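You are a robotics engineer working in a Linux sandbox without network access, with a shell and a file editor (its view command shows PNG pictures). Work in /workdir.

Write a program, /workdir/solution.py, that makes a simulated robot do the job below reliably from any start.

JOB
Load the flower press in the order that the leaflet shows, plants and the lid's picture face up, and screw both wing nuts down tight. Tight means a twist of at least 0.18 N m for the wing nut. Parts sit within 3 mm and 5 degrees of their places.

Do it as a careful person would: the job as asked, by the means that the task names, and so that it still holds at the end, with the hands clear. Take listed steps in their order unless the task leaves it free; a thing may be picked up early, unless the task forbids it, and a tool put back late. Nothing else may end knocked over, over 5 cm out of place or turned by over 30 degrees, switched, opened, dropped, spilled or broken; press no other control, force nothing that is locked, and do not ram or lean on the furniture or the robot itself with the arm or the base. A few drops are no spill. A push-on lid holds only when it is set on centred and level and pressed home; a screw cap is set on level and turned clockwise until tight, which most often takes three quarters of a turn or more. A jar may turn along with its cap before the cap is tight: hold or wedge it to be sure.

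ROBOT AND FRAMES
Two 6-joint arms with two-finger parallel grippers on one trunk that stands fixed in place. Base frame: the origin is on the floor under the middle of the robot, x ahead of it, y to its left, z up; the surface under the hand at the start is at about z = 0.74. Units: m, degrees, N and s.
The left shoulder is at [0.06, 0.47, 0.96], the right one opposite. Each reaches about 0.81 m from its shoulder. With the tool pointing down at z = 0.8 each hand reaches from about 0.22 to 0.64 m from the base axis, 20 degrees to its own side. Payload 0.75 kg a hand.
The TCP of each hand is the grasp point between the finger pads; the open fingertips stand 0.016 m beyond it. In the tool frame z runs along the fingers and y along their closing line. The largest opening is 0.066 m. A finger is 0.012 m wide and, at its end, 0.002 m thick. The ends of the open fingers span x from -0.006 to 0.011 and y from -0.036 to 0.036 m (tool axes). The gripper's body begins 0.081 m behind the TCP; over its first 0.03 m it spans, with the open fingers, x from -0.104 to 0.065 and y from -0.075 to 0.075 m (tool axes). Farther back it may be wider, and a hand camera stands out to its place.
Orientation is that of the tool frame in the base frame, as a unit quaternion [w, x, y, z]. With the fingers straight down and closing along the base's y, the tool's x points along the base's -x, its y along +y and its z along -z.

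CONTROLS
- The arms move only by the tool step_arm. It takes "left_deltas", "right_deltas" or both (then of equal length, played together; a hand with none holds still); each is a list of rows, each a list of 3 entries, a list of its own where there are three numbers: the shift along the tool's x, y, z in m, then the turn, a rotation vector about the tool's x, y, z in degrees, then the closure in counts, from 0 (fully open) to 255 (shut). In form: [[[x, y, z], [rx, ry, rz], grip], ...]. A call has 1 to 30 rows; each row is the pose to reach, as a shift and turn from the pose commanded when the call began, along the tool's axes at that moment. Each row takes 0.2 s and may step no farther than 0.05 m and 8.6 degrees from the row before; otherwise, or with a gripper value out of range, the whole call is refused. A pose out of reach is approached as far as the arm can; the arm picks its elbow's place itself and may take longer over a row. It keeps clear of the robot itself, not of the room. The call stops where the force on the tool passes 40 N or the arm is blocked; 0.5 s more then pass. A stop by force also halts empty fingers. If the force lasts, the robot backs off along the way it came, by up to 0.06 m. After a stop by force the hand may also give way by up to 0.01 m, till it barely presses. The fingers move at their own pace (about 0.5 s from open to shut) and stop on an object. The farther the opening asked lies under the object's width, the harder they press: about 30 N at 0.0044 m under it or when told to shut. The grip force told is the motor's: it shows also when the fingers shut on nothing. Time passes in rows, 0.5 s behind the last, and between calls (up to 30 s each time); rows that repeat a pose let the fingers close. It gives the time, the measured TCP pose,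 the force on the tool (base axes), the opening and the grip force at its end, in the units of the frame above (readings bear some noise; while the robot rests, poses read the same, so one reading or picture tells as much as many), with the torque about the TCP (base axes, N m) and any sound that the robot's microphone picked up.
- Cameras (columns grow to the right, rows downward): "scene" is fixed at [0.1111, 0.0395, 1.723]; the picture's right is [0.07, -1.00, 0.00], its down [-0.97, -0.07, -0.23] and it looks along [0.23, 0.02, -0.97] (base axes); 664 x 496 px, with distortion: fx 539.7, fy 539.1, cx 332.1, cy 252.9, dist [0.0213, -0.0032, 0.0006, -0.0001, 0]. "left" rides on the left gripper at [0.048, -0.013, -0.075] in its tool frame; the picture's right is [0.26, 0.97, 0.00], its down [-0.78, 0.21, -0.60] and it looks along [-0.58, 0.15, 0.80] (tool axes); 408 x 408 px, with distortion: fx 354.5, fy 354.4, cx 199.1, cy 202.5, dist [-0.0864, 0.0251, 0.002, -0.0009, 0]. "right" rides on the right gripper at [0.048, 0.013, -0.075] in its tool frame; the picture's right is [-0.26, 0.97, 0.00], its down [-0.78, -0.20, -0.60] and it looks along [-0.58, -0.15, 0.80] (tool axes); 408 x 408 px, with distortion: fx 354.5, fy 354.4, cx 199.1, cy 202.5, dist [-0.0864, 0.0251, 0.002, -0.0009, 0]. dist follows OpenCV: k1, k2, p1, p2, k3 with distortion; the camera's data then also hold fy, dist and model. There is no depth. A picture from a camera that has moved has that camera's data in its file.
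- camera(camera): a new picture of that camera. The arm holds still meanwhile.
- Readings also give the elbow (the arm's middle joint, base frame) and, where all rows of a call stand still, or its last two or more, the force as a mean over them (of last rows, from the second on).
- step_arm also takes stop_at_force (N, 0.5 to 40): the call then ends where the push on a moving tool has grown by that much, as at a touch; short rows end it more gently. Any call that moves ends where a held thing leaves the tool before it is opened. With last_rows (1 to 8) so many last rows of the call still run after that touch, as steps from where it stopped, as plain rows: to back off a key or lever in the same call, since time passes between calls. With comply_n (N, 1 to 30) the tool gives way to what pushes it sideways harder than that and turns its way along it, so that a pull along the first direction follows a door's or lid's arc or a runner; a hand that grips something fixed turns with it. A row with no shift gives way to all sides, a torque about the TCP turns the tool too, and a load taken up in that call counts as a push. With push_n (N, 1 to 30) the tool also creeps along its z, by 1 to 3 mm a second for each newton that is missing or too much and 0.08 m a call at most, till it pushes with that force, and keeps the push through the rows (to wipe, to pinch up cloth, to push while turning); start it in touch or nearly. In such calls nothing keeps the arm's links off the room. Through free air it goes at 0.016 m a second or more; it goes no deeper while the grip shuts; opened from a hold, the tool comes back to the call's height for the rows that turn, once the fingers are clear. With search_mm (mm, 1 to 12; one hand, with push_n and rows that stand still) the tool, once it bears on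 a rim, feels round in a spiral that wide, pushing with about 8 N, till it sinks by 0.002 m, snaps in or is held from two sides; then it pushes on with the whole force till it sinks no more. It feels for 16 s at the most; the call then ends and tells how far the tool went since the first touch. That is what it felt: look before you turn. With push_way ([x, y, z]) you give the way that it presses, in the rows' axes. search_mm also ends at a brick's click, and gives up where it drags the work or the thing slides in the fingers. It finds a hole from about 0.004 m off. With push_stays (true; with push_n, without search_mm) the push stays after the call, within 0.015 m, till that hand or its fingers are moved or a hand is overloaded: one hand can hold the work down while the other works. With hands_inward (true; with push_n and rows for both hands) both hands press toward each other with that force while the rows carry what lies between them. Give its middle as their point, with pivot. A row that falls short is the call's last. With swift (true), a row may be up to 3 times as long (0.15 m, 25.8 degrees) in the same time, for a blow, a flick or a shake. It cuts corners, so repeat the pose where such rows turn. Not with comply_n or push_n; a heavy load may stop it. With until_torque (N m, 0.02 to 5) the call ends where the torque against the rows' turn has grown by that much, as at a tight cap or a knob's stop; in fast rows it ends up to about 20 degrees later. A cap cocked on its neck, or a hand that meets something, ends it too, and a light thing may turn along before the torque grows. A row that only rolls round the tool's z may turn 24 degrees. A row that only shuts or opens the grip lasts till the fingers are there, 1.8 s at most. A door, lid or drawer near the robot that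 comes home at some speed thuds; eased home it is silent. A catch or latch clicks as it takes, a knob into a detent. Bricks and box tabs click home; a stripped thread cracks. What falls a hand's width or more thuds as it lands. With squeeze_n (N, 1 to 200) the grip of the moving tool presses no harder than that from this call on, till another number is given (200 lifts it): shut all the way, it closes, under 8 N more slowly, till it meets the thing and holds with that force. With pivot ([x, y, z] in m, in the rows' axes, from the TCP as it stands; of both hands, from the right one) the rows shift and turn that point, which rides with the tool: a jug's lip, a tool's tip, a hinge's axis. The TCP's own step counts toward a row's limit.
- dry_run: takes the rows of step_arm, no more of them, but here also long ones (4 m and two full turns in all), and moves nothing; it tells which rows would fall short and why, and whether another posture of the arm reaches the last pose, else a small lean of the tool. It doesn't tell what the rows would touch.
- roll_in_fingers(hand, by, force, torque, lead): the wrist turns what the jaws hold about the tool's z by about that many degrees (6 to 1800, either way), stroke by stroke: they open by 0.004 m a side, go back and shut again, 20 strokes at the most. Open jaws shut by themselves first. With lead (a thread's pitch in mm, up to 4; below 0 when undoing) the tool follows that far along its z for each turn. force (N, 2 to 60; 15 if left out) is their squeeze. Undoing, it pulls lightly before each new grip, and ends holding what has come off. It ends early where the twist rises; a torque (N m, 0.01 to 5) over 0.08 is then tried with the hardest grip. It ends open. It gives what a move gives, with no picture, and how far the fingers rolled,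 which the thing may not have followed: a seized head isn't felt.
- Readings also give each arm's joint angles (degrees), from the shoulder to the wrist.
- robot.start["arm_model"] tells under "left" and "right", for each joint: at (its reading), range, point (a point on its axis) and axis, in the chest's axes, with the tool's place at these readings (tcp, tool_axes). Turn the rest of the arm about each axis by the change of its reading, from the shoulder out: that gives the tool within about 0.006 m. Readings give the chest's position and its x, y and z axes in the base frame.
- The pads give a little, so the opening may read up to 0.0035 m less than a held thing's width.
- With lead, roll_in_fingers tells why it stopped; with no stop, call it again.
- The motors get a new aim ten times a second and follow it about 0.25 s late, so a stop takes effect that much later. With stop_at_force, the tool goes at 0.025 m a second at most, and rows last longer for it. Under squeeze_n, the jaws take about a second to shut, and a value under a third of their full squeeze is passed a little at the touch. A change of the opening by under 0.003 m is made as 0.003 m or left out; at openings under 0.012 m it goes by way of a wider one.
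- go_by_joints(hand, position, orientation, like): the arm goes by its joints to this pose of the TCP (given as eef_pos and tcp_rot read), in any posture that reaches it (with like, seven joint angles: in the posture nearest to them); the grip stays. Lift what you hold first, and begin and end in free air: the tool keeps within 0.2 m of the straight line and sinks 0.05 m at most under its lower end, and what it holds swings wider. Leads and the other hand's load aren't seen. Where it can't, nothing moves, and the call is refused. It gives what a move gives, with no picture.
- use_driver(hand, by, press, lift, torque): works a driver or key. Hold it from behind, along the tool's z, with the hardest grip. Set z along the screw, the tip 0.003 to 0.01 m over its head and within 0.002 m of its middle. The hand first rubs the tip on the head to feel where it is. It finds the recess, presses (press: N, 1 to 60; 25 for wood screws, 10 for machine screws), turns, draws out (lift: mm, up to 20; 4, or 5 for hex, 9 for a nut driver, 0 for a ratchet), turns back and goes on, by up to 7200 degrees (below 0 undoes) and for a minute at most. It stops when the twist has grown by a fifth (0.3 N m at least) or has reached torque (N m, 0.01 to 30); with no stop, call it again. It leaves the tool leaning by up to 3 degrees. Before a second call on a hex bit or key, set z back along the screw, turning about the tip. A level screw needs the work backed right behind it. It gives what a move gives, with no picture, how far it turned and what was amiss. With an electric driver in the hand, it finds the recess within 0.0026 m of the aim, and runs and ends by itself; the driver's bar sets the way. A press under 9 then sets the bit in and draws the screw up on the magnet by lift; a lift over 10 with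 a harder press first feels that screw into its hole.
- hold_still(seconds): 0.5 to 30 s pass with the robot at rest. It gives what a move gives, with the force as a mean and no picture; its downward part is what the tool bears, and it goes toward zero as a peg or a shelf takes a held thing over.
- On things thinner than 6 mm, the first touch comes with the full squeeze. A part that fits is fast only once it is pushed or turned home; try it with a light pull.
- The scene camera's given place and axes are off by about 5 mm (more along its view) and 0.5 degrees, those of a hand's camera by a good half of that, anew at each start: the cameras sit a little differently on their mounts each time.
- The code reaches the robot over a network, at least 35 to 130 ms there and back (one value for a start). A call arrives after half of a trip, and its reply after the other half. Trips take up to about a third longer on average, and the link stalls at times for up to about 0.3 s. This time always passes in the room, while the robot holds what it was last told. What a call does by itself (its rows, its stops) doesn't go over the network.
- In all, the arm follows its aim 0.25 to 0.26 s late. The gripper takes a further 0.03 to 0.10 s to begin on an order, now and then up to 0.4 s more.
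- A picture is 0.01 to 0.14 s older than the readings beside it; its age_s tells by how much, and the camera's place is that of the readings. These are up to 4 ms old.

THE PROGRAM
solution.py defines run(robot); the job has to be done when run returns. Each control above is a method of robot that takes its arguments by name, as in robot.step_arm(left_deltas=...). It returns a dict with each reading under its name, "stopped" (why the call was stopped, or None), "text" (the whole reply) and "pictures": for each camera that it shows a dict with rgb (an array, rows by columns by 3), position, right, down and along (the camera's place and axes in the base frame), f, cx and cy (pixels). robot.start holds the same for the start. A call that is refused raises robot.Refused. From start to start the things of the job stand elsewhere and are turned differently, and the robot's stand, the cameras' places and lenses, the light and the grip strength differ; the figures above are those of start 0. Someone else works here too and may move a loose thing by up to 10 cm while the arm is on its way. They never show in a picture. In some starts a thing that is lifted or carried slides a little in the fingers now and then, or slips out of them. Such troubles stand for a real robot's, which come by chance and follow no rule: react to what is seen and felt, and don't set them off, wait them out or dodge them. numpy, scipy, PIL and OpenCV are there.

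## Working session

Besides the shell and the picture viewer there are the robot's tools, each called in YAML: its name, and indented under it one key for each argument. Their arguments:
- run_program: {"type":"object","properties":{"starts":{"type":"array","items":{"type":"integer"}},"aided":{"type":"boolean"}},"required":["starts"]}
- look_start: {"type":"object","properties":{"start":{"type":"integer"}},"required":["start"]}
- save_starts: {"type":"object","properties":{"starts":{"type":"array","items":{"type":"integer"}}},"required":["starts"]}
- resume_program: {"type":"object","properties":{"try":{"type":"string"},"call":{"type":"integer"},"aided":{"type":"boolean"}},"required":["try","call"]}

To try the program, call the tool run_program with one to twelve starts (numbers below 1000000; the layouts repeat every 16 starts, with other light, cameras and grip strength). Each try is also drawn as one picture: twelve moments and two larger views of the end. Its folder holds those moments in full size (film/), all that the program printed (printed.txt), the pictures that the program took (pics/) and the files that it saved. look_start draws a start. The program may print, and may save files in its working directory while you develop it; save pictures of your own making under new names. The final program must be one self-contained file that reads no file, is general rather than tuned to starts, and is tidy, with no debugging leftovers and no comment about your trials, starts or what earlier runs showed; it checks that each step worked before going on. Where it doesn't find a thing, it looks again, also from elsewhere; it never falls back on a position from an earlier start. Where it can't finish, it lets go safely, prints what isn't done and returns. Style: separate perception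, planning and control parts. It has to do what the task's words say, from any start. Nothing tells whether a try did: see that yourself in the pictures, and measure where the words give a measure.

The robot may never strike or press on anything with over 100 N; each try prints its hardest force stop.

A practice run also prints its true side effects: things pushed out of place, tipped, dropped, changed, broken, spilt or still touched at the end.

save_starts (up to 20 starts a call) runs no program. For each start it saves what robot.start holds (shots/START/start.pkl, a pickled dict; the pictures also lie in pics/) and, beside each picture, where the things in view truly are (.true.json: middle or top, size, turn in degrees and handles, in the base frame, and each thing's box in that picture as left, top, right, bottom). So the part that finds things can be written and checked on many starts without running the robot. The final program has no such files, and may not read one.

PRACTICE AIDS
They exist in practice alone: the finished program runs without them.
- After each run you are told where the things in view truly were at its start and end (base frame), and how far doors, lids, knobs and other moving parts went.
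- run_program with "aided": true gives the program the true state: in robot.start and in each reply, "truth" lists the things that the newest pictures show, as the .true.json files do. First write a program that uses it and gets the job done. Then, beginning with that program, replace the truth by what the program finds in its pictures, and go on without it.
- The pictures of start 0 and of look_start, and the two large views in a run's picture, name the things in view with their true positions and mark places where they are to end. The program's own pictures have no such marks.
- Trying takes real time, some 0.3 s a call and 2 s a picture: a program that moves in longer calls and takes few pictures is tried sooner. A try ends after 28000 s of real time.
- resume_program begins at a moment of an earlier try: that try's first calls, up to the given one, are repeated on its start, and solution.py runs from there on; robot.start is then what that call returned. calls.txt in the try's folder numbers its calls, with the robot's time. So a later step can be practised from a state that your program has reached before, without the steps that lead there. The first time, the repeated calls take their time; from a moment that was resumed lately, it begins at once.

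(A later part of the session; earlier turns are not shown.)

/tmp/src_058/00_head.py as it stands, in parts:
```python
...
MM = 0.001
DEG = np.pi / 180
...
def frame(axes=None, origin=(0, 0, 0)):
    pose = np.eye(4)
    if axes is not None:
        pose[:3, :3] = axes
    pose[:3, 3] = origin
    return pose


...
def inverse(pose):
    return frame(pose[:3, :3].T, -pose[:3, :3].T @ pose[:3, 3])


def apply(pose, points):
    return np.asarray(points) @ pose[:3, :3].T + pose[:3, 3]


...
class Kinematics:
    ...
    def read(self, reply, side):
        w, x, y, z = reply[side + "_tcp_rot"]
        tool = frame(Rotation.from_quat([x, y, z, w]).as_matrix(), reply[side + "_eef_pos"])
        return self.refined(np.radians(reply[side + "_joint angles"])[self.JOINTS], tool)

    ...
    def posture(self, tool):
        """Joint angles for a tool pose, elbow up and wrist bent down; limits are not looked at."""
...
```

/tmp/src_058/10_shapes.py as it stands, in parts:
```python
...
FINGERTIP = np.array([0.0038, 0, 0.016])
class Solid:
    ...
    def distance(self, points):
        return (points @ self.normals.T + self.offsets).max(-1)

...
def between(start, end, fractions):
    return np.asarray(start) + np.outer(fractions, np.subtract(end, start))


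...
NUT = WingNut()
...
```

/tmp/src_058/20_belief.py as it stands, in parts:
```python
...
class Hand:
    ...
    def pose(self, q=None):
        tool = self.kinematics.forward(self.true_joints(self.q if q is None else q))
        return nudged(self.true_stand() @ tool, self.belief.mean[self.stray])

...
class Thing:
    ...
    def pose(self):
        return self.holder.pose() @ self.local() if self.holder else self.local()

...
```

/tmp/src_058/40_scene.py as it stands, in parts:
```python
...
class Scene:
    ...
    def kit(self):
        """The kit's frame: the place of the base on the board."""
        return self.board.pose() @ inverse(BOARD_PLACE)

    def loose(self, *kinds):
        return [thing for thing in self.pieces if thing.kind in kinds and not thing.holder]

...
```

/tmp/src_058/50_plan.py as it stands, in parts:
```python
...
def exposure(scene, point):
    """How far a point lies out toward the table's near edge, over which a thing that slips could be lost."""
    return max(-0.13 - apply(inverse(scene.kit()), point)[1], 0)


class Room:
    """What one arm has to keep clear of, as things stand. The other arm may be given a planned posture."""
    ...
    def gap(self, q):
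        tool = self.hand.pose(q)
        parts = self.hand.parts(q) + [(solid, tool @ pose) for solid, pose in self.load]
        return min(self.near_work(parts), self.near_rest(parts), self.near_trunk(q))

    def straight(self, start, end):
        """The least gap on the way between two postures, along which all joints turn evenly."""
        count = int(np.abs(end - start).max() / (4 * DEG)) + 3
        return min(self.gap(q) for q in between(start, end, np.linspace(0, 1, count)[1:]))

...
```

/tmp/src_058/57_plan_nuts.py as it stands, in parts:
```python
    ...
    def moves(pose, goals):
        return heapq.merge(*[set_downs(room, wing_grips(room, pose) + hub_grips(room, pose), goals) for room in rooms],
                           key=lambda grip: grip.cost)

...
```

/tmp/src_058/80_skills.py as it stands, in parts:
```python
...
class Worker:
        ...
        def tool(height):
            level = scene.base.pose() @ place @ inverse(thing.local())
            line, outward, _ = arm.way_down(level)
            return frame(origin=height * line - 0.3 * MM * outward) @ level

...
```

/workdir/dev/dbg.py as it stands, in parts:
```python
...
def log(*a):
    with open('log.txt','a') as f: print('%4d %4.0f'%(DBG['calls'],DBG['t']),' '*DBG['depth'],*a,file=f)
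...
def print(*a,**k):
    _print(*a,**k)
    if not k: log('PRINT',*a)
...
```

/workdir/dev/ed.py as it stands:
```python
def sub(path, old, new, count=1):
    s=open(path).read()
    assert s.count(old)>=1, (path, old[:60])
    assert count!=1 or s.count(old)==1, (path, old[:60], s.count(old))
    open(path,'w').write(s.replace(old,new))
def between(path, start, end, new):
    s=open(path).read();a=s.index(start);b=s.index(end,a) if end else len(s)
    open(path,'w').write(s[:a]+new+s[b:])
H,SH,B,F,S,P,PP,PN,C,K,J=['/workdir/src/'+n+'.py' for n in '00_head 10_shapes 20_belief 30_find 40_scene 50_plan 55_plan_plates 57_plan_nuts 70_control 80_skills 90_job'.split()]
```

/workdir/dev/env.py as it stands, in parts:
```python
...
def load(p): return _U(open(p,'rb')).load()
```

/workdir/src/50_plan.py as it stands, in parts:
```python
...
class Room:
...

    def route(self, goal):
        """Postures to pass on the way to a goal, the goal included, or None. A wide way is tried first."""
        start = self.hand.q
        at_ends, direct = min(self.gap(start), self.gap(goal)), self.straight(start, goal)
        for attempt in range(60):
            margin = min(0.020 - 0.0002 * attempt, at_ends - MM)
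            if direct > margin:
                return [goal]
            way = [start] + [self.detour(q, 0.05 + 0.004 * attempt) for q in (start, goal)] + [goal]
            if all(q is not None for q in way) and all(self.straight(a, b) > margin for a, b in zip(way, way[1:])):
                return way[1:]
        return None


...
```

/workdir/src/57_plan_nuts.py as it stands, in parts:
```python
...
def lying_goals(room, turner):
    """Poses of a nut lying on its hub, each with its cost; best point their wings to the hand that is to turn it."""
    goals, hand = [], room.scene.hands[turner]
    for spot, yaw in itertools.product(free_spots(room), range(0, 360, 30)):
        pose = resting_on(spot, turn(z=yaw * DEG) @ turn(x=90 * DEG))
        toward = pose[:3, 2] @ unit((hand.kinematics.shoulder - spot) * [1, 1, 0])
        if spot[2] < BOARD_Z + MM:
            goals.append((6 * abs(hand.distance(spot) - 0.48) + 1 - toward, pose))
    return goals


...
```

```bash
cd /workdir && cat src/80_skills.py
```

```text
# ======================================================================================================
# Control II: skills, each of which looks whether it has worked
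# ======================================================================================================

SQUEEZE = {"card": 7, "pansy": 4, "fern": 4, "lid": 30, "nut": 15, "hardest": 200}  # N
NUDGE = spread((1.5, 1.5, 0.05), (0.05, 0.05, 0.8))  # how far a lying thing may move unseen
SLIP = spread(1.2, 2)  # a held one
BOARD_SHIFT = spread((3, 3, 0), (0, 0, 0.7))  # and the board, under work on the press
STILL = np.zeros(6)
HOVER = 0.0035  # how high over the bolts' tips a thing is aimed
AIMS = np.array([(0, 0), (0, 0), (0, -0.7), (0, 0.7), (-0.7, 0), (0.7, 0)]) * MM  # and how far off them, in turn
EMPTY = 0.003  # the gap under which shut fingers hold nothing


def do_what_can_be_done(*steps):
    for step in steps:
        try:
            step()
        except Trouble as trouble:
            print("While clearing the hands:", trouble)


class Worker:
    """Looks around, and takes things up and puts them down."""

    def __init__(self, robot):
        self.rig = Rig(robot)
        self.scene, self.arms = self.rig.scene, self.rig.arms
        self.origins = {}  # for each hand that holds something, the tool's pose at which it may let go

    def watch(self, cameras, doubts):
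        self.scene.follow([self.rig.view(name) for name in cameras], doubts)

    def park(self, side):
        goal = parking_posture(self.scene, side)
        if np.abs(goal - self.arms[side].hand.q).max() > 4 * DEG:
            self.arms[side].travel(goal)

    def face(self, side, points, distances, elevations, liking=None):
        """Bring a hand's camera to a place from which it sees some points. Tells whether there is such a place."""
        way = way_to_view(Room(self.scene, side), points, distances, elevations, liking)
        if way:
            self.arms[side].sweep(way)
        return bool(way)

    def find_kit(self):
        """Look for the kit from the scene camera, and else from the hands."""
        for camera in ("scene",) + SIDES:
            if camera in SIDES:
                self.face(camera, ring(0.3, 12, BOARD_Z) + [*WORK_MIDDLE, 0], (0.45, 0.5, 0.55), (55, 65, 75))
            view = self.rig.view(camera)
            if self.scene.find_kit(view):
                self.scene.find_resting_plates(self.scene.sight(view))
            if camera in SIDES:
                self.park(camera)
            if self.scene.board:
                return
        raise Trouble("the flower press is not to be seen")

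    def survey(self, scatter=0.0):
        """Find everything afresh, from several places; scatter shifts these places at random."""
        scene, sights = self.scene, []

        def look(camera):
            view, board = self.rig.view(camera), scene.board.pose()
            fit = scene.register(view)
            if camera == "scene" and not (fit and fit.verdict(scene.board)) and scene.find_kit(view):
                fit = scene.register(view, without=scene.press() + scene.pieces)
            for sight in sights:
                sight.shift(scene.board.pose() @ inverse(board))
            if fit or not scene.vague(view.camera):
                sights.append(scene.sight(view))

        for side in SIDES:
            self.park(side)
        if not scene.board:
            self.find_kit()
        scene.board.loosen(BOARD_SHIFT)
        look("scene")
        for side in SIDES:
            for points, distances, elevations in survey_views(scene, side, scatter):
                if self.face(side, points, distances, elevations):
                    look(side)
            self.park(side)
        seen = scene.find_press(sights)
        if len(scene.stack) < len(LEAFLET_ORDER):
            scene.find_plates(sights)  # one of them may have fallen on the press, and hide it
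        if not (seen or scene.find_press(sights)):
            raise Trouble("the press is not to be seen")
        scene.find_nuts(sights)

    def examine(self, nut):
        """Look at a nut closely, from two sides."""
        spot = apply(nut.pose(), NUT.middle)
        side = min(SIDES, key=lambda side: self.scene.hands[side].distance(spot))
        self.park(OTHER[side])
        sights = []

        def apart(camera):
            return sum(-0.5 * abs(np.arccos(camera[:3, 2] @ sight.to_camera[2, :3] * 0.999) - 0.8) for sight in sights)

        for elevations in ((35, 45), (45, 60, 75)):
            if (self.face(side, spot + ring(0.02, 8), (0.17, 0.21, 0.26), elevations, apart)
                    or self.face(side, spot + ring(0.02, 8), (0.3, 0.36), (35, 50, 65), apart)):
                view = self.rig.view(side)
                self.scene.register(view, without=[nut])
                sights.append(self.scene.sight(view))
        self.scene.examine_nut(nut, sights)
        self.rig.look(side)

    def review_press(self, side):
        """Stand back and find the press again, which may have turned or slid."""
        scene = self.scene
        self.face(side, apply(scene.base.pose(), BASE.rim), (0.26, 0.32, 0.38), (45, 60))
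        views = [self.rig.view(camera) for camera in ("scene", side)]
        scene.board.loosen(BOARD_SHIFT)
        for view in views:
            scene.register(view, without=scene.press())
        if not scene.find_press([scene.sight(view) for view in views]):
            raise Trouble("the press is not where it was")

    def reach_for(self, thing, grip):
        """Bring the open fingers around a thing, looking at it on the way down."""
        arm, moving = self.arms[grip.side], self.scene.base if thing.holder else thing
        self.park(OTHER[grip.side])
        arm.go_to(raised(thing.pose() @ grip.tool, 0.045))
        arm.set_gap(min(grip.width + LEEWAY, OPEN_GAP))
        self.watch([grip.side, "scene"], {moving: NUDGE})
        arm.move(raised(thing.pose() @ grip.tool, 0.020))
        self.watch([grip.side], {moving: 0.3 * NUDGE})
        arm.move(raised(thing.pose() @ grip.tool, 0.005), 0.004)
        arm.settle(thing.pose() @ grip.tool)
        self.rig.look(grip.side)

    def clasp(self, grip, squeeze):
        self.arms[grip.side].set_gap(0, squeeze)
        self.check_hold(grip)

    def check_hold(self, grip):
        if abs(self.arms[grip.side].hand.gap - grip.width) > 0.004:
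            raise Trouble("the %s hand does not hold what it should" % grip.side)

    def look_at_load(self, thing, grip):
        """See how a held thing sits in the fingers; where glare hides a plate from the hand, from above."""
        self.check_hold(grip)
        try:
            self.watch([grip.side], {thing: SLIP})
        except Trouble:
            if thing.kind == "nut":
                raise
            self.watch(["scene"], {thing: SLIP})

    def let_go(self, grip, room=0.016):
        self.arms[grip.side].set_gap(min(grip.width + room, OPEN_GAP))
        self.origins.pop(grip.side, None)

    def take(self, thing, grip):
        """Lift a loose thing, and see how it sits in the fingers."""
        arm = self.arms[grip.side]
        self.reach_for(thing, grip)
        self.origins[grip.side] = arm.hand.pose()
        self.clasp(grip, SQUEEZE[thing.kind])
        thing.put(thing.pose(), spread(2, 6) if thing.kind == "nut" else spread(1.5, 2), arm.hand)
        self.rig.look(grip.side)
        arm.rise(0.045)
        self.look_at_load(thing, grip)

    def set_down(self, thing, grip):
        """Lower a held thing until it touches the floor at its goal, and leave it there."""
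        arm = self.arms[grip.side]
        arm.go_to(raised(grip.goal @ inverse(thing.local()), 0.04))
        self.look_at_load(thing, grip)
        tool = raised(grip.goal @ inverse(thing.local()), MM)
        arm.move(raised(tool, 0.008))
        arm.settle(tool, 2 * MM)
        self.let_go(grip)
        thing.put(grip.goal, spread(3, 10) if thing.kind == "nut" else spread((2, 2, 0.3), (0.3, 0.2, 1.5)))
        arm.rise()
        arm.set_gap(OPEN_GAP)

    def lay_flat(self, plate, grip):
        """Pinch the upper edge of a leaning plate, lay it against a rest, and draw back so that it tips onto that."""
        arm = self.arms[grip.side]
        self.park(OTHER[grip.side])
        arm.go_to(raised(plate.pose() @ grip.tool, 0.04))
        arm.set_gap(EDGE_WIDTH + LEEWAY)
        for distance in (0.018, 0):
            self.rig.look(grip.side, without=[plate])
            arm.settle(plate.pose() @ grip.tool @ shift(z=-distance))
        self.clasp(grip, SQUEEZE[plate.kind])
        plate.put(plate.pose(), spread(2, 4), arm.hand)
        arm.rise()
        arm.go_to(raised(grip.goal @ grip.tool, 0.04))
        self.rig.look(grip.side, without=[plate])
        arm.move(raised(grip.goal @ grip.tool, 0.008))
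        arm.settle(raised(grip.goal @ grip.tool, MM), 2 * MM)
        self.let_go(grip, LEEWAY)
        plate.put(grip.goal, spread(5, 10))
        arm.move(arm.hand.pose() @ shift(z=-0.02), 0.003)
        arm.rise()
        arm.set_gap(OPEN_GAP)

    def hold_over_bolts(self, thing, grip, place, bores):
        """Bring the bores of a held thing to just above the bolts, on the line down, while the other hand watches.

        The place is the thing's pose in the base's frame when it is level with the bolts' tips.
        """
        scene, arm, cameras = self.scene, self.arms[grip.side], [grip.side, OTHER[grip.side]]

        def tool(height):
            level = scene.base.pose() @ place @ inverse(thing.local())
            line, outward, _ = arm.way_down(level)
            return frame(origin=height * line - 0.3 * MM * outward) @ level

        if np.linalg.norm((tool(0) - arm.hand.pose())[:3, 3]) > 0.035:
            arm.go_to(tool(0.024))
            if not self.face(cameras[1], *watching_view(thing, scene.base.pose() @ place)):
                raise Trouble("the bolts cannot be watched")
        self.check_hold(grip)
        self.watch(cameras, {scene.base: NUDGE, thing: SLIP})
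        arm.move(tool(HOVER + 0.003), 0.005)
        for attempt in range(6):
            arm.home_in(tool(HOVER), apply(thing.local(), bores))
            self.watch(cameras, {thing: 0.25 * SLIP})
            misses = apply(thing.pose(), bores) - apply(tool(HOVER) @ thing.local(), bores)
            if arm.off_aim(misses) < 1.15 + 0.15 * attempt:
                return
        raise Trouble("the %s does not come to rest over the bolts" % thing.kind)

    def offsets(self, thing, place, bores):
        """Where the bores of a held thing stand, in the base's frame, from where they stand with it at a place."""
        return apply(inverse(self.scene.base.pose()) @ thing.pose(), bores) - apply(place, bores)

    def lower_onto_bolts(self, thing, grip, place, bores, depth):
        """Lower the bores of a held thing by a depth over the bolts' tips.

        It may catch on them, so after a mishap it is let go there, and not carried off.
        """
        arm = self.arms[grip.side]
        self.hold_over_bolts(thing, grip, place, bores)
        self.origins.pop(grip.side)
        arm.slide(-(depth + self.offsets(thing, place, bores)[:, 2].mean()) * arm.way_down()[0], 0.003)

    def thread(self, plate, grip, place):
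        """Lower a held plate, again and again until it is seen to have gone onto the bolts. Tells how far it has."""
        arm, origin = self.arms[grip.side], self.origins[grip.side]
        for x, y in AIMS:
            self.lower_onto_bolts(plate, grip, shift(x, y) @ place, HOLES, 0.004)
            self.watch([grip.side, OTHER[grip.side]], {plate: SLIP, self.scene.base: 0.4 * NUDGE})
            offsets = self.offsets(plate, place, HOLES)
            if offsets[:, 2].max() < -1.2 * MM and np.abs(offsets[:, :2]).max() < 2.2 * MM:
                return -offsets[:, 2].mean()
            arm.play([frame(origin=0.008 * arm.way_down()[0]) @ raised(arm.command, rise) for rise in (0, 0.012)])
            self.origins[grip.side] = origin
        raise Trouble("the %s does not go onto the bolts" % plate.kind)

    def put_back(self, arm):
        """Take what a hand still holds back to where it came from."""
        origin = self.origins.pop(arm.side, None)
        if origin is not None and arm.hand.gap > EMPTY and np.linalg.norm((origin - arm.hand.pose())[:3, 3]) > 0.008:
            do_what_can_be_done(arm.rise, lambda: arm.go_to(raised(origin, 0.04)),
                                lambda: arm.move(raised(origin, 0.002), 0.004))

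    def recover(self):
        """Put back whatever is in the hands, open them and take them up. Empty fingers stay shut till they are up."""
        for arm in self.arms.values():
            self.put_back(arm)
            opened = arm.hand.gap + 0.016 if arm.hand.gap > EMPTY else 0.0
            do_what_can_be_done(lambda: arm.set_gap(opened), arm.rise, lambda: arm.set_gap(OPEN_GAP))
            self.scene.pieces = [thing for thing in self.scene.pieces if thing.holder is not arm.hand]
```

```bash
cd /workdir && export OMP_NUM_THREADS=1 && cat > /tmp/a.py <<'E'
exec(open('/workdir/dev/env.py').read())
o=load('/workdir/runs/058_start187/s0403.pkl')
print(type(o), len(o) if hasattr(o,'__len__') else '')
scene=o[0] if isinstance(o,(tuple,list)) else o.get('scene') if isinstance(o,dict) else o
h=scene.hands['left']
a=np.array([48.3,25.3,118.4,82.4,22.9,69.])*DEG
b=np.array([51.8,11.6,127.1,-16.1,34.9,111.4])*DEG
print(scene.kit())
for q in between(a,b,np.linspace(0,1,13)):
    p=h.pose(q)[:3,3]
    print(p*1000, apply(inverse(scene.kit()),p)*1000)
E
python3 /tmp/a.py; grep -n -i "table" src/*.py | head -20; sed -n 415,425p runs/058_start187/calls.txt | cut -c1-200
```

```text
<class 'tuple'> 4
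[[ 0.    1.    0.    0.5 ]
 [-1.    0.    0.    0.06]
 [ 0.    0.    1.    0.76]
 [ 0.    0.    0.    1.  ]]
[289.48  72.52 805.7 ] [ -14.89 -208.86   47.7 ]
[279.63  80.52 805.53] [ -22.93 -218.67   47.53]
[271.13  90.   804.99] [ -32.45 -227.14   46.99]
[264.21 100.82 804.28] [ -43.29 -234.02   46.28]
[259.08 112.76 803.58] [ -55.24 -239.11   45.58]
[255.9  125.57 803.1 ] [ -68.07 -242.24   45.1 ]
[254.76 138.99 803.06] [ -81.49 -243.33   45.06]
[255.72 152.72 803.67] [ -95.22 -242.32   45.67]
[258.76 166.44 805.14] [-108.92 -239.22   47.14]
[263.81 179.82 807.66] [-122.29 -234.12   49.66]
[270.73 192.56 811.41] [-135.   -227.16   53.41]
[279.32 204.33 816.54] [-146.74 -218.52   58.54]
[289.32 214.85 823.18] [-157.22 -208.48   65.18]
src/00_head.py:209:    def comfortable(self, q, margin=0.0):
src/10_shapes.py:8:TABLE_Z = 0.740
src/10_shapes.py:218:BOARD = Slab(0.4692, 0.3594, BOARD_Z - TABLE_Z, corner=0.02, side_share=None)
src/10_shapes.py:231:LEAFLET = Solid([(x, y, z + TABLE_Z - BASE_Z) for x in (-0.21, 0.21)
src/10_shapes.py:279:    heights = np.full(len(points), TABLE_Z)
src/20_belief.py:92:        return q if self.kinematics.comfortable(q, margin) else None
src/30_find.py:9:           "table": ((-0.16, -0.28, 0.45), (0.06, 0.08, 0.35)),
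src/30_find.py:75:        on_table = clear & (np.linalg.norm(ground[:, :2] - WORK_MIDDLE, axis=1) < 0.3)
src/30_find.py:76:        colours -= self._board_colour(view.sample(pixels, colours).reshape(-1, 3)[on_table])
src/30_find.py:88:        """The colour that this camera gives the board, judged from samples that are mostly of board and table."""
src/30_find.py:89:        means, widths = np.transpose([PALETTE["board"], PALETTE["table"]], (1, 0, 2))
src/40_scene.py:109:        reaches = (14, 8, 5, 3, 2) if view.camera.pose()[2, 3] < TABLE_Z + 0.2 else (8, 5, 3, 2, 1.5)
src/40_scene.py:250:        """A plate that is seen to lie about level on the table, the board or a rest, does so exactly."""
src/50_plan.py:11:    """How far a point lies out toward the table's near edge, over which a thing that slips could be lost."""
src/50_plan.py:37:        """The gap between some parts and the table with what lies on it."""
src/50_plan.py:39:        return min(corners[:, 2].min() - TABLE_Z, clearance(self.solids, corners), clearance(parts, self.points))
src/50_plan.py:74:        """A posture with the tool drawn up and back by about this much, at random; a load stays over the table."""
src/55_plan_plates.py:61:        hopeful = ((corners[..., 2].min(1) > TABLE_Z + 0.005) & (TRUNK[0][0].distance(corners).min(1) > 0)
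src/55_plan_plates.py:123:    They lie on a rest or across two; the lid, which is thick enough to be taken from there, may lie on the table.
src/55_plan_plates.py:126:    places += [(1.5, shift(x, y, TABLE_Z - BASE_Z) @ turn(z=np.pi / 2))
415 898.3 s camera
416 900.3 s step_arm
417 900.4 s camera
418 902.7 s step_arm
419 902.8 s camera
420 911.3 s step_arm
421 912.5 s step_arm
422 914.7 s step_arm
423 916.3 s step_arm
424 917.4 s step_arm
425 919.6 s step_arm
```

```bash
cd /workdir && cat src/70_control.py
```

```text
# ======================================================================================================
# Control: moving soft arms, and taking pictures
# ======================================================================================================

class Arm:
    """Drives one arm so that its readings come to wanted values, in spite of sag and friction."""

    FRICTION = np.array([0.25, 0.7, 0.45, 0.15, 0.2, 0.25]) * DEG
    SAG = np.array([0, -0.146, -0.18, 0, 0, 0]) * DEG  # for each N m of load
    ROWS = 24

    def __init__(self, rig, side):
        self.rig, self.side, self.hand = rig, side, rig.scene.hands[side]
        self.kinematics = self.hand.kinematics
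        self.closure, self.bias = 0, np.zeros(6)
        self.command = self.slack()

    def _lead(self, q, way):
        return self.SAG * self.kinematics.load(q) + self.FRICTION * way + self.bias

    def slack(self):
        """The command under which the arm stays where it is, and presses on nothing."""
        return self.kinematics.forward(self.hand.q + self._lead(self.hand.q, 0))

    def relax(self):
        self.play([self.slack()])

    def send(self, poses, **options):
        """One call through these commanded poses. Tells whether the arm could take them."""
        steps = [inverse(self.command) @ pose for pose in poses]
        rows = [[step[:3, 3].round(6).tolist(), np.degrees(rotation_vector(step[:3, :3])).round(4).tolist(),
                 self.closure] for step in steps]
        reply = self.rig.call("step_arm", **{self.side + "_deltas": rows}, **options)
        self.command, reached = poses[-1], "out of reach" not in reply["text"]
        if reply["stopped"] or not reached:
            self.bias = np.zeros(6)
            self.command = self.slack()
        if reply["stopped"]:
            raise Stopped("the %s arm was %s" % (self.side, reply["stopped"]))
        return reached

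    def play(self, poses, **options):
        """Go through commanded poses, with steps put in where they lie far apart, and come to rest."""
        rows, before = [], self.command
        for pose in poses:
            step = twist_to(pose, before)
            count = int(max(np.linalg.norm(step[:3]) / 0.045, np.linalg.norm(step[3:]) / (8 * DEG))) + 1
            rows += [nudged(before, step * i / count) for i in range(1, count + 1)]
            before = pose
        rows.append(before)
        for first in range(0, len(rows), self.ROWS):
            if not self.send(rows[first:first + self.ROWS], **options):
                raise Trouble("the %s arm fell short of a pose" % self.side)

    def follow(self, path, learn=True):
        """Go through postures, and learn from where the arm comes to rest.

        A joint that has to turn is led by its friction; one that has not is left slack, so that it sticks.
        """
        poses, before, way = [], self.hand.q, np.zeros(6)
        for q in path:
            way = np.clip(way + (q - before) / (0.02 * DEG), -1, 1)
            poses.append(self.kinematics.forward(q + self._lead(q, way)))
            before = q
        self.play(poses)
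        if learn:
            short = np.clip(before - self.hand.q, -3 * DEG, 3 * DEG)
            self.bias += np.where(np.abs(short) > self.FRICTION, 0.8, 0.45) * short

    def sweep(self, stops):
        """Go to postures in turn, with all joints turning evenly."""
        path, start = [], self.hand.q
        for end in stops:
            length = np.linalg.norm(self.kinematics.forward(end)[:3, 3] - self.kinematics.forward(start)[:3, 3])
            path += list(between(start, end, eased(2 + max(length / 0.025, np.linalg.norm(end - start) / (5 * DEG)))))
            start = end
        self.follow(path)

    def travel(self, goal):
        """Go to a posture by a free way."""
        way = Room(self.rig.scene, self.side).route(goal)
        if not way:
            raise Trouble("there is no free way for the %s arm" % self.side)
        self.sweep(way)

    def postures(self, tools):
        path = [self.hand.posture(tool, margin=-1.0) for tool in tools]
        if any(q is None for q in path):
            raise Trouble("the %s arm cannot reach" % self.side)
        return path

    def go_to(self, tool):
        """Take the tool to a true pose by a free way."""
        self.travel(self.postures([tool])[0])

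    def move(self, tool, pace=0.008):
        """Take the tool straight to a true pose, by about pace metres a row."""
        start = self.hand.pose()
        step = twist_to(tool, start)
        count = 1 + max(np.linalg.norm(step[:3]) / pace, np.linalg.norm(step[3:]) / (4 * DEG))
        self.follow(self.postures([nudged(start, step * share) for share in eased(count)]))

    def settle(self, tool, within=1.2 * MM):
        """Go slowly to a true pose nearby, and again while friction, and no touch, leaves the tool short of it."""
        for _ in range(4):
            self.move(tool, 0.003)
            error = twist_to(tool, self.hand.pose())
            if np.linalg.norm(error[:3]) < within and np.linalg.norm(error[3:]) < 2 * DEG:
                return
            if self.push() > 14:
                self.bias = np.zeros(6)
                return self.relax()

    def rise(self, height=0.05):
        """Take the tool up, and toward the shoulder as far as its reach asks for that."""
        tool = self.hand.pose()
        inward = unit((self.kinematics.shoulder - tool[:3, 3]) * [1, 1, 0])
        goals = [frame(origin=height * (UP + share * inward)) @ tool for share in (0, 0.1, 0.3, 0.6)]
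        self.move(next((goal for goal in goals if self.hand.posture(goal, margin=-0.5) is not None), goals[-1]))

    def wind(self):
        return self.kinematics.wind(self.hand.q)

    def swing(self, end, rate, sink=0.0):
        """Roll the tool about the upright through the fingertips to a true pose, told to stand lower by sink."""
        start = self.hand.pose()
        angle = self.wind() - self.kinematics.wind(self.postures([end])[0])
        step, count = twist_to(turned(end, -angle), start), int(abs(angle) / rate) + 1
        shares = np.r_[np.arange(1, count + 1) / count, 1]
        self.follow(self.postures([raised(turned(nudged(start, step * share), angle * share), -sink)
                                   for share in shares]), learn=False)

    def bear_on(self, push, angle=0.0, **options):
        """Push down toward a force, and roll clockwise by an angle about the upright through the fingertips.

        Only changes are added to the command, so that the push is kept up in spite of the joints' friction.
        """
        q, start = self.hand.q, self.hand.pose()
        lean = self.SAG * self.kinematics.jacobian(q)[2] * 0.7 * (push - self.push())
        lead, count = self.kinematics.posture(self.command) - q + lean, int(angle / (4 * DEG)) + 1
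        path = self.postures([turned(start, angle * share) for share in np.arange(1, count + 1) / count])
        self.play([self.kinematics.forward(q + lead) for q in path + path[-1:]], **options)

    def press_down(self, push):
        """Feel down to the work, until the push is near a force."""
        for _ in range(5):
            if self.push() < push - 4:
                self.bear_on(push)

    def push(self):
        return self.rig.reply[self.side + "_ft_force"][2]

    def twist(self):
        """The torque with which the work resists a clockwise turn, the wrist's friction included."""
        return self.rig.reply[self.side + "_ft_torque"][2]

    def as_commanded(self, twist):
        """The change of the command that truly moves the tool by this twist."""
        q = self.hand.q
        true = self.kinematics.jacobian(self.hand.true_joints(q))
        return self.kinematics.jacobian(q) @ np.linalg.solve(true, twist)

    def slide(self, offset, pace=0.004, **options):
        """Shift the command without turning it, which disturbs the arm least."""
        step = np.r_[self.as_commanded(np.r_[offset, 0, 0, 0])[:3], 0, 0, 0]
        self.play([nudged(self.command, step * share) for share in eased(1 + np.linalg.norm(offset) / pace)], **options)

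    def way_down(self, tool=None):
        """The step for each unit of height on the line along which the tool is lowered, and the directions out from
        the shoulder and across. The line slants, so that every big joint has to turn and none of them sticks."""
        outward = unit(((self.command if tool is None else tool)[:3, 3] - self.kinematics.shoulder) * [1, 1, 0])
        return UP - 0.3 * outward, outward, np.cross(UP, outward)

    def off_aim(self, misses):
        """How badly some points miss their places, as a share of what friction lets be expected."""
        line, outward, across = self.way_down()
        level = misses - np.outer(misses[:, 2], line)
        return max(np.hypot(level @ outward / 0.75, level @ across / 0.5).max(), np.abs(misses[:, 2]).max() / 1.7) / MM

    def home_in(self, tool, points):
        """Come down the slanted line onto a true pose, until some points of the tool frame stand at their places.

        Friction leaves the joints the same way behind after the same approach, so each approach corrects the last.
        """
        line, _, across = self.way_down()
        approach = [0.020 * line + aside * across for aside in (0.007, 0.007, 0.002)]
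        approach += [height * line for height in np.linspace(0.020, 0, 6)]
        for attempt in range(8):
            error = twist_to(tool, self.hand.pose())
            misses = apply(tool, points) - apply(self.hand.pose(), points)
            if attempt and self.off_aim(misses) < 0.7 + 0.1 * attempt:
                return
            askew = self.off_aim(misses - misses.mean(0)) > 0.65 or np.linalg.norm(error[3:]) > 1.5 * DEG
            change = self.as_commanded(error) if askew else self.as_commanded(np.r_[misses.mean(0), 0, 0, 0])
            change *= np.repeat([1, askew], 3) * (1.0 if np.abs(misses).max() > 1.5 * MM else 0.6)
            start, goal = raised(self.command, 0.012), nudged(self.command, change)
            if askew:
                self.play([start, raised(goal, 0.016)])
            self.play([raised(goal, 0.016) if askew else start] + [frame(origin=offset) @ goal for offset in approach])

    def set_gap(self, gap, squeeze=200):
        """Open or shut the fingers; with a gap of 0 they hold what they meet with this force."""
        self.closure = int(np.clip(round((OPEN_GAP - gap) / (0.2615 * MM)), 0, 255))
        place = self.command[:3, 3]
        if not self.send([self.command] * 3, squeeze_n=squeeze):  # it falls short only by leaning under its push
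            self.command = frame(self.command[:3, :3], place)


def eased(count):
    """Shares of a way, for about that many rows that start and end gently."""
    shares = np.arange(1, int(count) + 1) / int(count)
    return shares * shares * (3 - 2 * shares)


class Rig:
    """The robot: passes calls on and keeps the scene's hands in step with the readings."""

    def __init__(self, robot):
        self.robot, self.scene, self.reply = robot, Scene(robot.start), robot.start
        self.arms = {side: Arm(self, side) for side in SIDES}

    def call(self, name, **arguments):
        try:
            self.reply = getattr(self.robot, name)(**arguments)
        except self.robot.Refused as refusal:
            raise Trouble("%s was refused: %s" % (name, refusal))
        for side, hand in self.scene.hands.items():
            hand.moved_to(hand.kinematics.read(self.reply, side), self.reply[side + "_finger_gap"])
        return self.reply

    def view(self, name):
        return View(self.robot.camera(camera=name)["pictures"][name], self.scene.cameras[name])

    def look(self, name, **options):
        return self.scene.register(self.view(name), **options)
```

View /workdir/runs/058_start187/v0407_scene.jpg

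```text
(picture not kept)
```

```bash
cd /workdir && cat src/55_plan_plates.py
```

```text
# ======================================================================================================
# Planning II: which plate to move, where to, and how to hold it
# ======================================================================================================

UNLOADABLE = 50.0  # the cost of a place from which no hand can load a plate
LEEWAY = 0.010  # by so much the fingers are opened wider than what they are to take
EDGE_WIDTH = 0.012  # and as that wide the edge of a leaning plate is taken


class Grip:
    """A way to hold a thing: the hand, the tool's pose in the thing's frame, where the thing is to go, its width."""

    def __init__(self, side, tool, goal=None, width=PLATE_WIDTH, cost=0.0):
        self.side, self.tool, self.goal, self.width, self.cost = side, tool, goal, width, cost


@functools.lru_cache(None)
def plate_grips(shape, care):
    """Tool poses across a plate's width, each with its cost, the cheapest first.

    A lean, a place off the middle or a cant across the plate gives reach, and costs the more, the more care the
    plate needs at its goal. The depth is that of the higher fingertip.
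    """
    thick, grips = shape.thickness > 0.008, []
    depths = [(0.010, 0), (0.007, 1), (0.004, 4)] if thick else [
        (shape.thickness + extra, cost) for extra, cost in ((0.004, 0), (0.002, 1.5), (-0.0002, 5))]
    for lean, offset, cant, half_turn, (depth, cost) in itertools.product(
            range(-56, 57, 8), range(-75, 76, 15), (0, -6, 6), (0, np.pi), depths):
        height = 0.0058 * abs(np.sin(lean * DEG)) - PLATE_WIDTH / 2 * abs(np.sin(cant * DEG)) - depth
        tip = shift(offset * MM, 0, height) @ turn(x=cant * DEG) @ turn(y=lean * DEG) @ turn(z=half_turn) @ DOWN
        cost += care * ((lean / 28) ** 2 + (offset / (22 if thick else 45)) ** 2 + 3 * abs(cant))
        grips.append((cost, tip @ frame(origin=-FINGERTIP)))
    return sorted(grips, key=lambda grip: grip[0])


def working_postures(hand, tool, height=0.05):
    """The postures at a pose and above it, or None if one of them is out of reach."""
    low = hand.posture(tool, margin=0.6)
    high = None if low is None else hand.posture(raised(tool, height), margin=0.0)
    return None if high is None else (low, high)


def workable(room, tool, width):
    """The cost of working at a tool pose with the fingers a little wider than this, or None if that cannot be."""
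    postures = working_postures(room.hand, tool, 0.04)
    if postures and room.fits(postures[0], width + LEEWAY, 0.1 * MM) and room.fits(postures[1], width + LEEWAY):
        return 0.5 * room.hand.kinematics.strain(postures[0]) + (slant(tool @ DOWN) / (35 * DEG)) ** 2
    return None


def set_downs(room, grips, goals):
    """For each goal that can be reached, the cheapest of some grips on a thing with that goal; the cheapest first."""
    costs, poses = np.array([cost for cost, _ in goals]), np.array([pose for _, pose in goals]).reshape(-1, 4, 4)
    palm, arm, pairs = np.vstack([solid.corners for solid in PALM]), room.hand.kinematics, []
    for grip in grips:
        tools = poses @ grip.tool
        corners = palm @ tools[:, :3, :3].transpose(0, 2, 1) + tools[:, None, :3, 3]
        wrists = tools[:, :3, :3] @ arm.wrist_in_tool + tools[:, :3, 3]
        hopeful = ((corners[..., 2].min(1) > TABLE_Z + 0.005) & (TRUNK[0][0].distance(corners).min(1) > 0)
                   & (np.linalg.norm(wrists - arm.shoulder, axis=1) < arm.upper + arm.fore))
        leans = np.arccos(np.clip(-tools[:, 2, 2], -1, 1))
        pairs += [(grip.cost + costs[i] + (leans[i] / (35 * DEG)) ** 2, grip, i) for i in np.flatnonzero(hopeful)]
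    reached = set()
    for cost, grip, i in sorted(pairs, key=lambda pair: pair[0]):
        tool = raised(poses[i] @ grip.tool, MM)
        if i not in reached and room.hand.posture(tool, margin=1.0) is not None \
                and workable(room, tool, grip.width) is not None:
            reached.add(i)
            yield Grip(room.side, grip.tool, poses[i], grip.width, cost)


def plan_carry(scene, plate, goals, start=None, ignore=(), care=1.0):
    """The best grip with which one hand takes a plate to one of the goals, or None. Each goal comes with a cost."""
    best, least, start = None, np.inf, plate.pose() if start is None else start
    rooms = [Room(scene, side, ignore=[plate, *ignore], other_arm=False) for side in SIDES]
    for (cost, tool), room in itertools.product(plate_grips(plate.shape, care), rooms):
        if not goals or cost + min(extra for extra, _ in goals) > least:
            break
        picking, strain = working_postures(room.hand, start @ tool), room.hand.kinematics.strain
        on_surface = plate.kind != "lid" and apply(tool, FINGERTIP)[2] > -plate.shape.thickness
        placings = [(working_postures(room.hand, raised(goal @ tool, 0.004)), goal, cost + extra)
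                    for extra, goal in goals if picking and cost + extra < least]
        placings = [(total + 0.5 * strain(picking[0]) + (0.5 + care) * strain(placing[0]), placing[0], goal)
                    for placing, goal, total in placings if placing]
        placings = sorted((entry for entry in placings if entry[0] < least), key=lambda entry: entry[0])
        if placings and room.fits(picking[0], OPEN_GAP, -0.7 * MM if on_surface else MM) \
                and room.fits(picking[1], OPEN_GAP):
            for total, q, goal in placings:
                if total < least and room.fits(q, OPEN_GAP, 0):
                    best, least = Grip(room.side, tool, goal, cost=total), total
    return best


def plan_load(scene, plate, start=None):
    """The grip that takes a plate onto the stack. Blotters keep their direction; cards and the lid have none."""
    seat = scene.base.pose() @ shift(z=scene.stack_height() + plate.shape.thickness)
    return plan_carry(scene, plate, [(0, seat)] + [(0, seat @ turn(z=np.pi))] * (plate.kind in ("card", "lid")), start)


def intruders(scene, shape, pose, margin=0.0):
    """The loose things that stand over the top face of a slab or a margin around it, the highest first."""
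    found = []
    for thing in scene.loose("nut", *PLATES):
        points = apply(inverse(pose) @ thing.pose(), thing.shape.rim)
        over = np.all(np.abs(points[:, :2]) < np.array([shape.length, shape.width]) / 2 + margin, 1)
        if np.any(points[over, 2] > MM):
            found.append(thing)
    return sorted(found, key=lambda thing: -thing.pose()[2, 3])


def on_rest(scene, plate):
    """Whether a plate lies squarely on one of the rests."""
    offs = [inverse(scene.kit() @ place) @ plate.pose() for place in REST_PLACES]
    return any(np.abs(off[:2, 3]).max() < 0.012 and abs(off[0, 0]) > np.cos(8 * DEG)
               and abs(off[2, 3] - plate.shape.thickness) < 1.5 * MM for off in offs)


def lay_bys(scene, plate):
    """Free level poses in which a plate can wait, each with its cost.

    They lie on a rest or across two; the lid, which is thick enough to be taken from there, may lie on the table.
    """
    places = [(0, place) for place in REST_PLACES] + [(0.5, shift(0, *place[1:3, 3])) for place in REST_PLACES[:3]]
    places += [(1.5, shift(x, y, TABLE_Z - BASE_Z) @ turn(z=np.pi / 2))
               for x in (-0.29, 0.29) for y in (-0.11, -0.03) if plate.kind == "lid"]
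    all_seen = len(scene.loose(*PLATES)) + len(scene.stack) == len(LEAFLET_ORDER)
    for cost, place in places:
        spot = scene.kit() @ place
        there = np.linalg.norm((spot - plate.pose())[:2, 3]) < 0.01 and slant(plate.pose()) < DEG
        press = apply(inverse(spot) @ scene.base.pose(), BASE.rim)
        taken = set(intruders(scene, plate.shape, raised(spot, -0.012), 0.008)) - ({plate} if all_seen else set())
        if not (there or taken or np.all(np.abs(press[:, :2]) < (0.095, 0.042), 1).any()):
            yield cost + 10 * exposure(scene, spot[:3, 3]), spot @ shift(z=plate.shape.thickness)


def plan_put_aside(scene, plate):
    """The grip that takes a plate to a lay-by, or None. Its cost includes that of loading the plate from there."""
    goals = []
    for (cost, pose), half_turn in itertools.product(lay_bys(scene, plate), (0, np.pi)):
        onward = plan_load(scene, plate, pose @ turn(z=half_turn))
        goals.append((cost + (onward.cost if onward else UNLOADABLE), pose @ turn(z=half_turn)))
    return plan_carry(scene, plate, goals, care=0.4)


def plan_lay_flat(scene, plate):
    """The pinch on the upper edge of a leaning plate that lays it against a rest, ready to tip onto that; or None."""
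    pose, thickness, up = plate.pose(), plate.shape.thickness, np.sign(plate.pose()[2, 1])
    hinge, best = shift(0, -up * REST.width / 2, -thickness), []
    goals = [(cost + tilt / 10, place @ turn(z=half_turn) @ hinge @ turn(x=up * tilt * DEG) @ inverse(hinge))
             for cost, place in lay_bys(scene, plate) if place[2, 3] > REST_Z
             for half_turn in (0, np.pi) for tilt in (30, 37, 44)]
    tools = [shift(x * MM, up * 0.020, -thickness / 2) @ turn(z=lean * DEG) @ turn(x=up * np.pi / 2)
             @ turn(z=half_turn) @ frame(origin=-FINGERTIP)
             for x in range(-60, 61, 20) for lean in range(-60, 61, 10) for half_turn in (0, np.pi)]
    for room in (Room(scene, side, ignore=[plate], other_arm=False) for side in SIDES):
        costs = [workable(room, pose @ tool, EDGE_WIDTH) for tool in tools]
        grips = [Grip(room.side, tool, None, thickness, cost + (apply(tool, FINGERTIP)[0] / 0.04) ** 2)
                 for tool, cost in zip(tools, costs) if cost is not None]
        best += itertools.islice(set_downs(room, grips, goals), 1)
    return min(best, key=lambda grip: grip.cost, default=None)
```

```bash
cd /workdir && export OMP_NUM_THREADS=1 && cat > /tmp/b.py <<'E'
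exec(open('/workdir/dev/env.py').read())
import re
rows=[]
for d in sorted(glob.glob('/workdir/runs/054_start*')+glob.glob('/workdir/runs/058_start*')):
    pk=sorted(glob.glob(d+'/s0*.pkl'))
    scene=load(pk[0])[0]
    K=inverse(scene.kit())
    last={}
    worst=[]
    # calls during which something is carried
    L=open(d+'/log.txt').read().split('\n')
    carry=[]
    for i,l in enumerate(L):
        m=re.match(r' *(\d+) +\d+ +(SET_DOWN|THREAD|HOLD_OVER_BOLTS|LOWER_ONTO_BOLTS) (\w+)',l)
        if m: carry.append((int(m.group(1)),m.group(3)))
    cs={c+k:kind for c,kind in carry for k in (1,2,3)}
    for l in open(d+'/moves.txt'):
        m=re.match(r'(\d+) (\w) n(\d+) q \[([^\]]*)\].*gap ([\d.]+)',l)
        if not m: continue
        c,s,n,q=int(m.group(1)),{'l':'left','r':'right'}[m.group(2)],int(m.group(3)),np.array(m.group(4).split(),float)*DEG
        if s in last and c in cs and n>6 and float(m.group(5))<62:
            ys=[apply(K,scene.hands[s].pose(x)[:3,3])[1]*1000 for x in between(last[s],q,np.linspace(0,1,9))]
            worst.append((round(min(ys)),round(ys[0]),round(ys[-1]),cs[c],c))
        last[s]=q
    print(d[-12:],sorted(worst)[:4])
E
python3 /tmp/b.py
```

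```text
054_start172 [(-180, -180, -162, 'nut', 476), (-174, -174, -3, 'pansy', 198), (-172, -172, 0, 'card', 234), (-172, -167, -172, 'nut', 414)]
054_start173 [(-173, -173, -5, 'pansy', 121), (-172, -172, -2, 'card', 172), (-84, -84, -5, 'card', 39)]
054_start174 [(-207, -178, -165, 'nut', 397), (-176, -176, -135, 'nut', 308), (-175, -132, -175, 'nut', 369), (-174, -174, 2, 'card', 188)]
054_start175 [(-207, 25, -207, 'nut', 516), (-203, -203, -146, 'nut', 546), (-176, -176, -3, 'pansy', 118), (-174, -174, 0, 'card', 153)]
054_start176 [(-174, -174, -3, 'card', 191), (-174, -174, -2, 'pansy', 119), (-143, -143, -85, 'nut', 477), (-143, -100, -143, 'nut', 476)]
054_start177 [(-176, -80, -170, 'nut', 360), (-175, -175, -1, 'card', 113), (-173, -173, -3, 'pansy', 76), (-170, -170, -86, 'nut', 361)]
054_start178 [(-230, -216, -201, 'nut', 405), (-208, -32, -208, 'nut', 376), (-201, -201, -135, 'nut', 406), (-174, -174, -4, 'pansy', 73)]
054_start179 [(-174, -174, -4, 'pansy', 74), (-172, -172, 0, 'card', 198), (-135, -126, -126, 'nut', 367), (-128, -128, 3, 'nut', 462)]
054_start180 [(-214, -214, -132, 'nut', 540), (-212, -212, -176, 'nut', 698), (-211, -139, -211, 'nut', 506), (-210, -183, -210, 'nut', 662)]
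054_start181 [(-176, -176, -3, 'pansy', 80), (-172, -172, 5, 'card', 241), (-141, -126, -141, 'nut', 394), (-136, 12, -136, 'nut', 424)]
054_start182 [(-219, -212, -184, 'nut', 434), (-208, -47, -208, 'nut', 401), (-184, -184, -137, 'nut', 435), (-175, -175, -3, 'pansy', 107)]
054_start183 [(-176, -176, -3, 'card', 173), (-175, -175, -5, 'pansy', 130), (-149, -149, -87, 'nut', 435), (-149, -146, -149, 'nut', 434)]
058_start184 [(-201, -201, -132, 'nut', 580), (-179, -179, -178, 'nut', 519), (-179, -133, -179, 'nut', 518), (-178, -178, -128, 'nut', 520)]
058_start185 [(-231, -231, -212, 'nut', 468), (-212, -212, -153, 'nut', 469), (-207, 2, -207, 'nut', 384), (-202, -202, -149, 'nut', 540)]
058_start186 [(-176, -176, -3, 'pansy', 73), (-173, -173, -3, 'card', 106), (-150, -150, -129, 'nut', 326), (-150, -77, -150, 'nut', 325)]
058_start187 [(-241, -207, -223, 'nut', 420), (-223, -223, -223, 'nut', 422), (-211, -211, -165, 'nut', 356), (-211, -193, -211, 'nut', 324)]
058_start188 [(-180, -180, -142, 'nut', 387), (-179, -174, -177, 'nut', 357), (-175, -175, -3, 'pansy', 120), (-174, -160, -174, 'nut', 324)]
058_start189 [(-176, -176, -6, 'pansy', 129), (-174, -174, -7, 'card', 180), (-140, -9, -140, 'nut', 451), (-133, -133, -24, 'nut', 637)]
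058_start190 [(-225, -179, -182, 'nut', 422), (-182, -182, -153, 'nut', 299), (-182, -182, -130, 'nut', 423), (-178, -174, -177, 'nut', 392)]
058_start191 [(-217, -217, -193, 'nut', 477), (-210, 24, -210, 'nut', 447), (-196, -195, -140, 'nut', 539), (-195, -193, -159, 'nut', 478)]
058_start192 [(-174, -174, 2, 'card', 250), (-173, -173, -1, 'pansy', 138), (-146, -86, -112, 'nut', 408), (-134, -14, -134, 'nut', 345)]
058_start193 [(-177, -177, -5, 'pansy', 101), (-176, -176, -19, 'card', 365), (-145, -145, -144, 'nut', 607), (-144, -144, -133, 'nut', 608)]
058_start194 [(-239, -208, -192, 'nut', 446), (-210, -210, -151, 'nut', 384), (-208, -138, -208, 'nut', 358), (-207, -32, -207, 'nut', 416)]
058_start195 [(-196, -91, -187, 'nut', 472), (-187, -187, -135, 'nut', 473), (-178, -178, -4, 'pansy', 88), (-174, -174, 0, 'card', 200)]
```

```bash
cd /workdir && export OMP_NUM_THREADS=1 && cat > /tmp/e.py <<'E'
exec(open('/workdir/dev/ed.py').read())
sub(P,'''    def route(self, goal):''','''    def drawn_in(self, start, end, margin):
        """The stops on a straight way: its end and, if a load would swing out toward the table's edge, one before."""
        tools = [self.hand.pose(q) for q in (start, (start + end) / 2, end)]
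        swing = np.dot([exposure(self.scene, tool[:3, 3]) for tool in tools], (-0.5, 1, -0.5))
        if self.load and swing > 0.012:
            q = self.hand.posture(frame(origin=(swing + 0.01) * self.scene.kit()[:3, 1]) @ tools[1])
            if q is not None and min(self.straight(start, q), self.straight(q, end)) > margin:
                return [q, end]
        return [end]

    def route(self, goal):''')
sub(P,'''                return [goal]
''','''                return self.drawn_in(start, goal, margin)
''')
sub(P,'''                return way[1:]
''','''                return [stop for a, b in zip(way, way[1:]) for stop in self.drawn_in(a, b, margin)]
''')
sub(PN,'''            goals.append((6 * abs(hand.distance(spot) - 0.48) + 1 - toward, pose))''',
'''            goals.append((6 * abs(hand.distance(spot) - 0.48) + 1 - toward + 8 * exposure(room.scene, spot), pose))''')
E
python3 /tmp/e.py && awk 'length>120' src/*.py; cat > /tmp/c.py <<'E'
exec(open('/workdir/dev/env.py').read())
import re
for d in sorted(glob.glob('/workdir/runs/054_start*')+glob.glob('/workdir/runs/058_start*')):
    pk=sorted(glob.glob(d+'/s0*.pkl'))
    last={}
    L=open(d+'/log.txt').read().split('\n')
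    cs={}
    for l in L:
        m=re.match(r' *(\d+) +\d+ +(SET_DOWN|THREAD|HOLD_OVER_BOLTS|LOWER_ONTO_BOLTS) (\w+)',l)
        if m:
            for k in (1,2,3): cs[int(m.group(1))+k]=m.group(3)
    for l in open(d+'/moves.txt'):
        m=re.match(r'(\d+) (\w) n(\d+) q \[([^\]]*)\].*gap ([\d.]+)',l)
        if not m: continue
        c,s,n,q=int(m.group(1)),{'l':'left','r':'right'}[m.group(2)],int(m.group(3)),np.array(m.group(4).split(),float)*DEG
        if s in last and c in cs and n>6 and float(m.group(5))<62:
            p=[x for x in pk if int(x[-8:-4])<c][-1]
            scene=load(p)[0]; K=inverse(scene.kit()); h=scene.hands[s]
            Y=lambda way:round(min(apply(K,h.pose(x)[:3,3])[1]*1000 for a,b in zip(way,way[1:]) for x in between(a,b,np.linspace(0,1,9))))
            before=Y([last[s],q])
            ends=Y([last[s]]*2),Y([q]*2)
            if before<min(ends)-6:
                room=Room(scene,s,ignore=scene.loose('nut')); room.load=[(NUT.solids[0],frame(origin=FINGERTIP))]
                margin=min(0.02,min(room.gap(last[s]),room.gap(q))-MM)
                way=room.drawn_in(last[s],q,margin)
                print(d[-12:],c,cs[c],ends,'before',before,'after',Y([last[s]]+way),len(way),'margin %.3f'%margin,np.degrees([last[s]]+way)[:,3:].round().tolist())
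        last[s]=q
E
python3 /tmp/c.py
```

```text
054_start174 397 nut (-180, -166) before -208 after -181 2 margin 0.009 [[60.0, 22.0, 89.0], [13.0, 33.0, 98.0], [-37.0, 38.0, 118.0]]
054_start178 405 nut (-216, -200) before -230 after -230 1 margin 0.018 [[69.0, 15.0, 76.0], [-23.0, 26.0, 114.0]]
054_start179 367 nut (-126, -126) before -136 after -136 1 margin 0.020 [[3.0, 68.0, -133.0], [41.0, 89.0, -149.0]]
058_start187 420 nut (-209, -225) before -244 after -244 1 margin 0.020 [[82.0, 23.0, 69.0], [-2.0, 34.0, 108.0]]
058_start190 422 nut (-179, -182) before -225 after -189 2 margin 0.007 [[58.0, 21.0, 92.0], [14.0, 49.0, 105.0], [-27.0, 67.0, 127.0]]
058_start192 408 nut (-87, -113) before -147 after -147 1 margin 0.020 [[59.0, 40.0, 76.0], [-38.0, 50.0, 114.0]]
058_start194 446 nut (-210, -193) before -241 after -241 1 margin 0.020 [[68.0, 25.0, 79.0], [-31.0, 40.0, 115.0]]
058_start195 472 nut (-92, -187) before -196 after -196 1 margin 0.018 [[59.0, 38.0, 70.0], [-9.0, 74.0, 112.0]]
```

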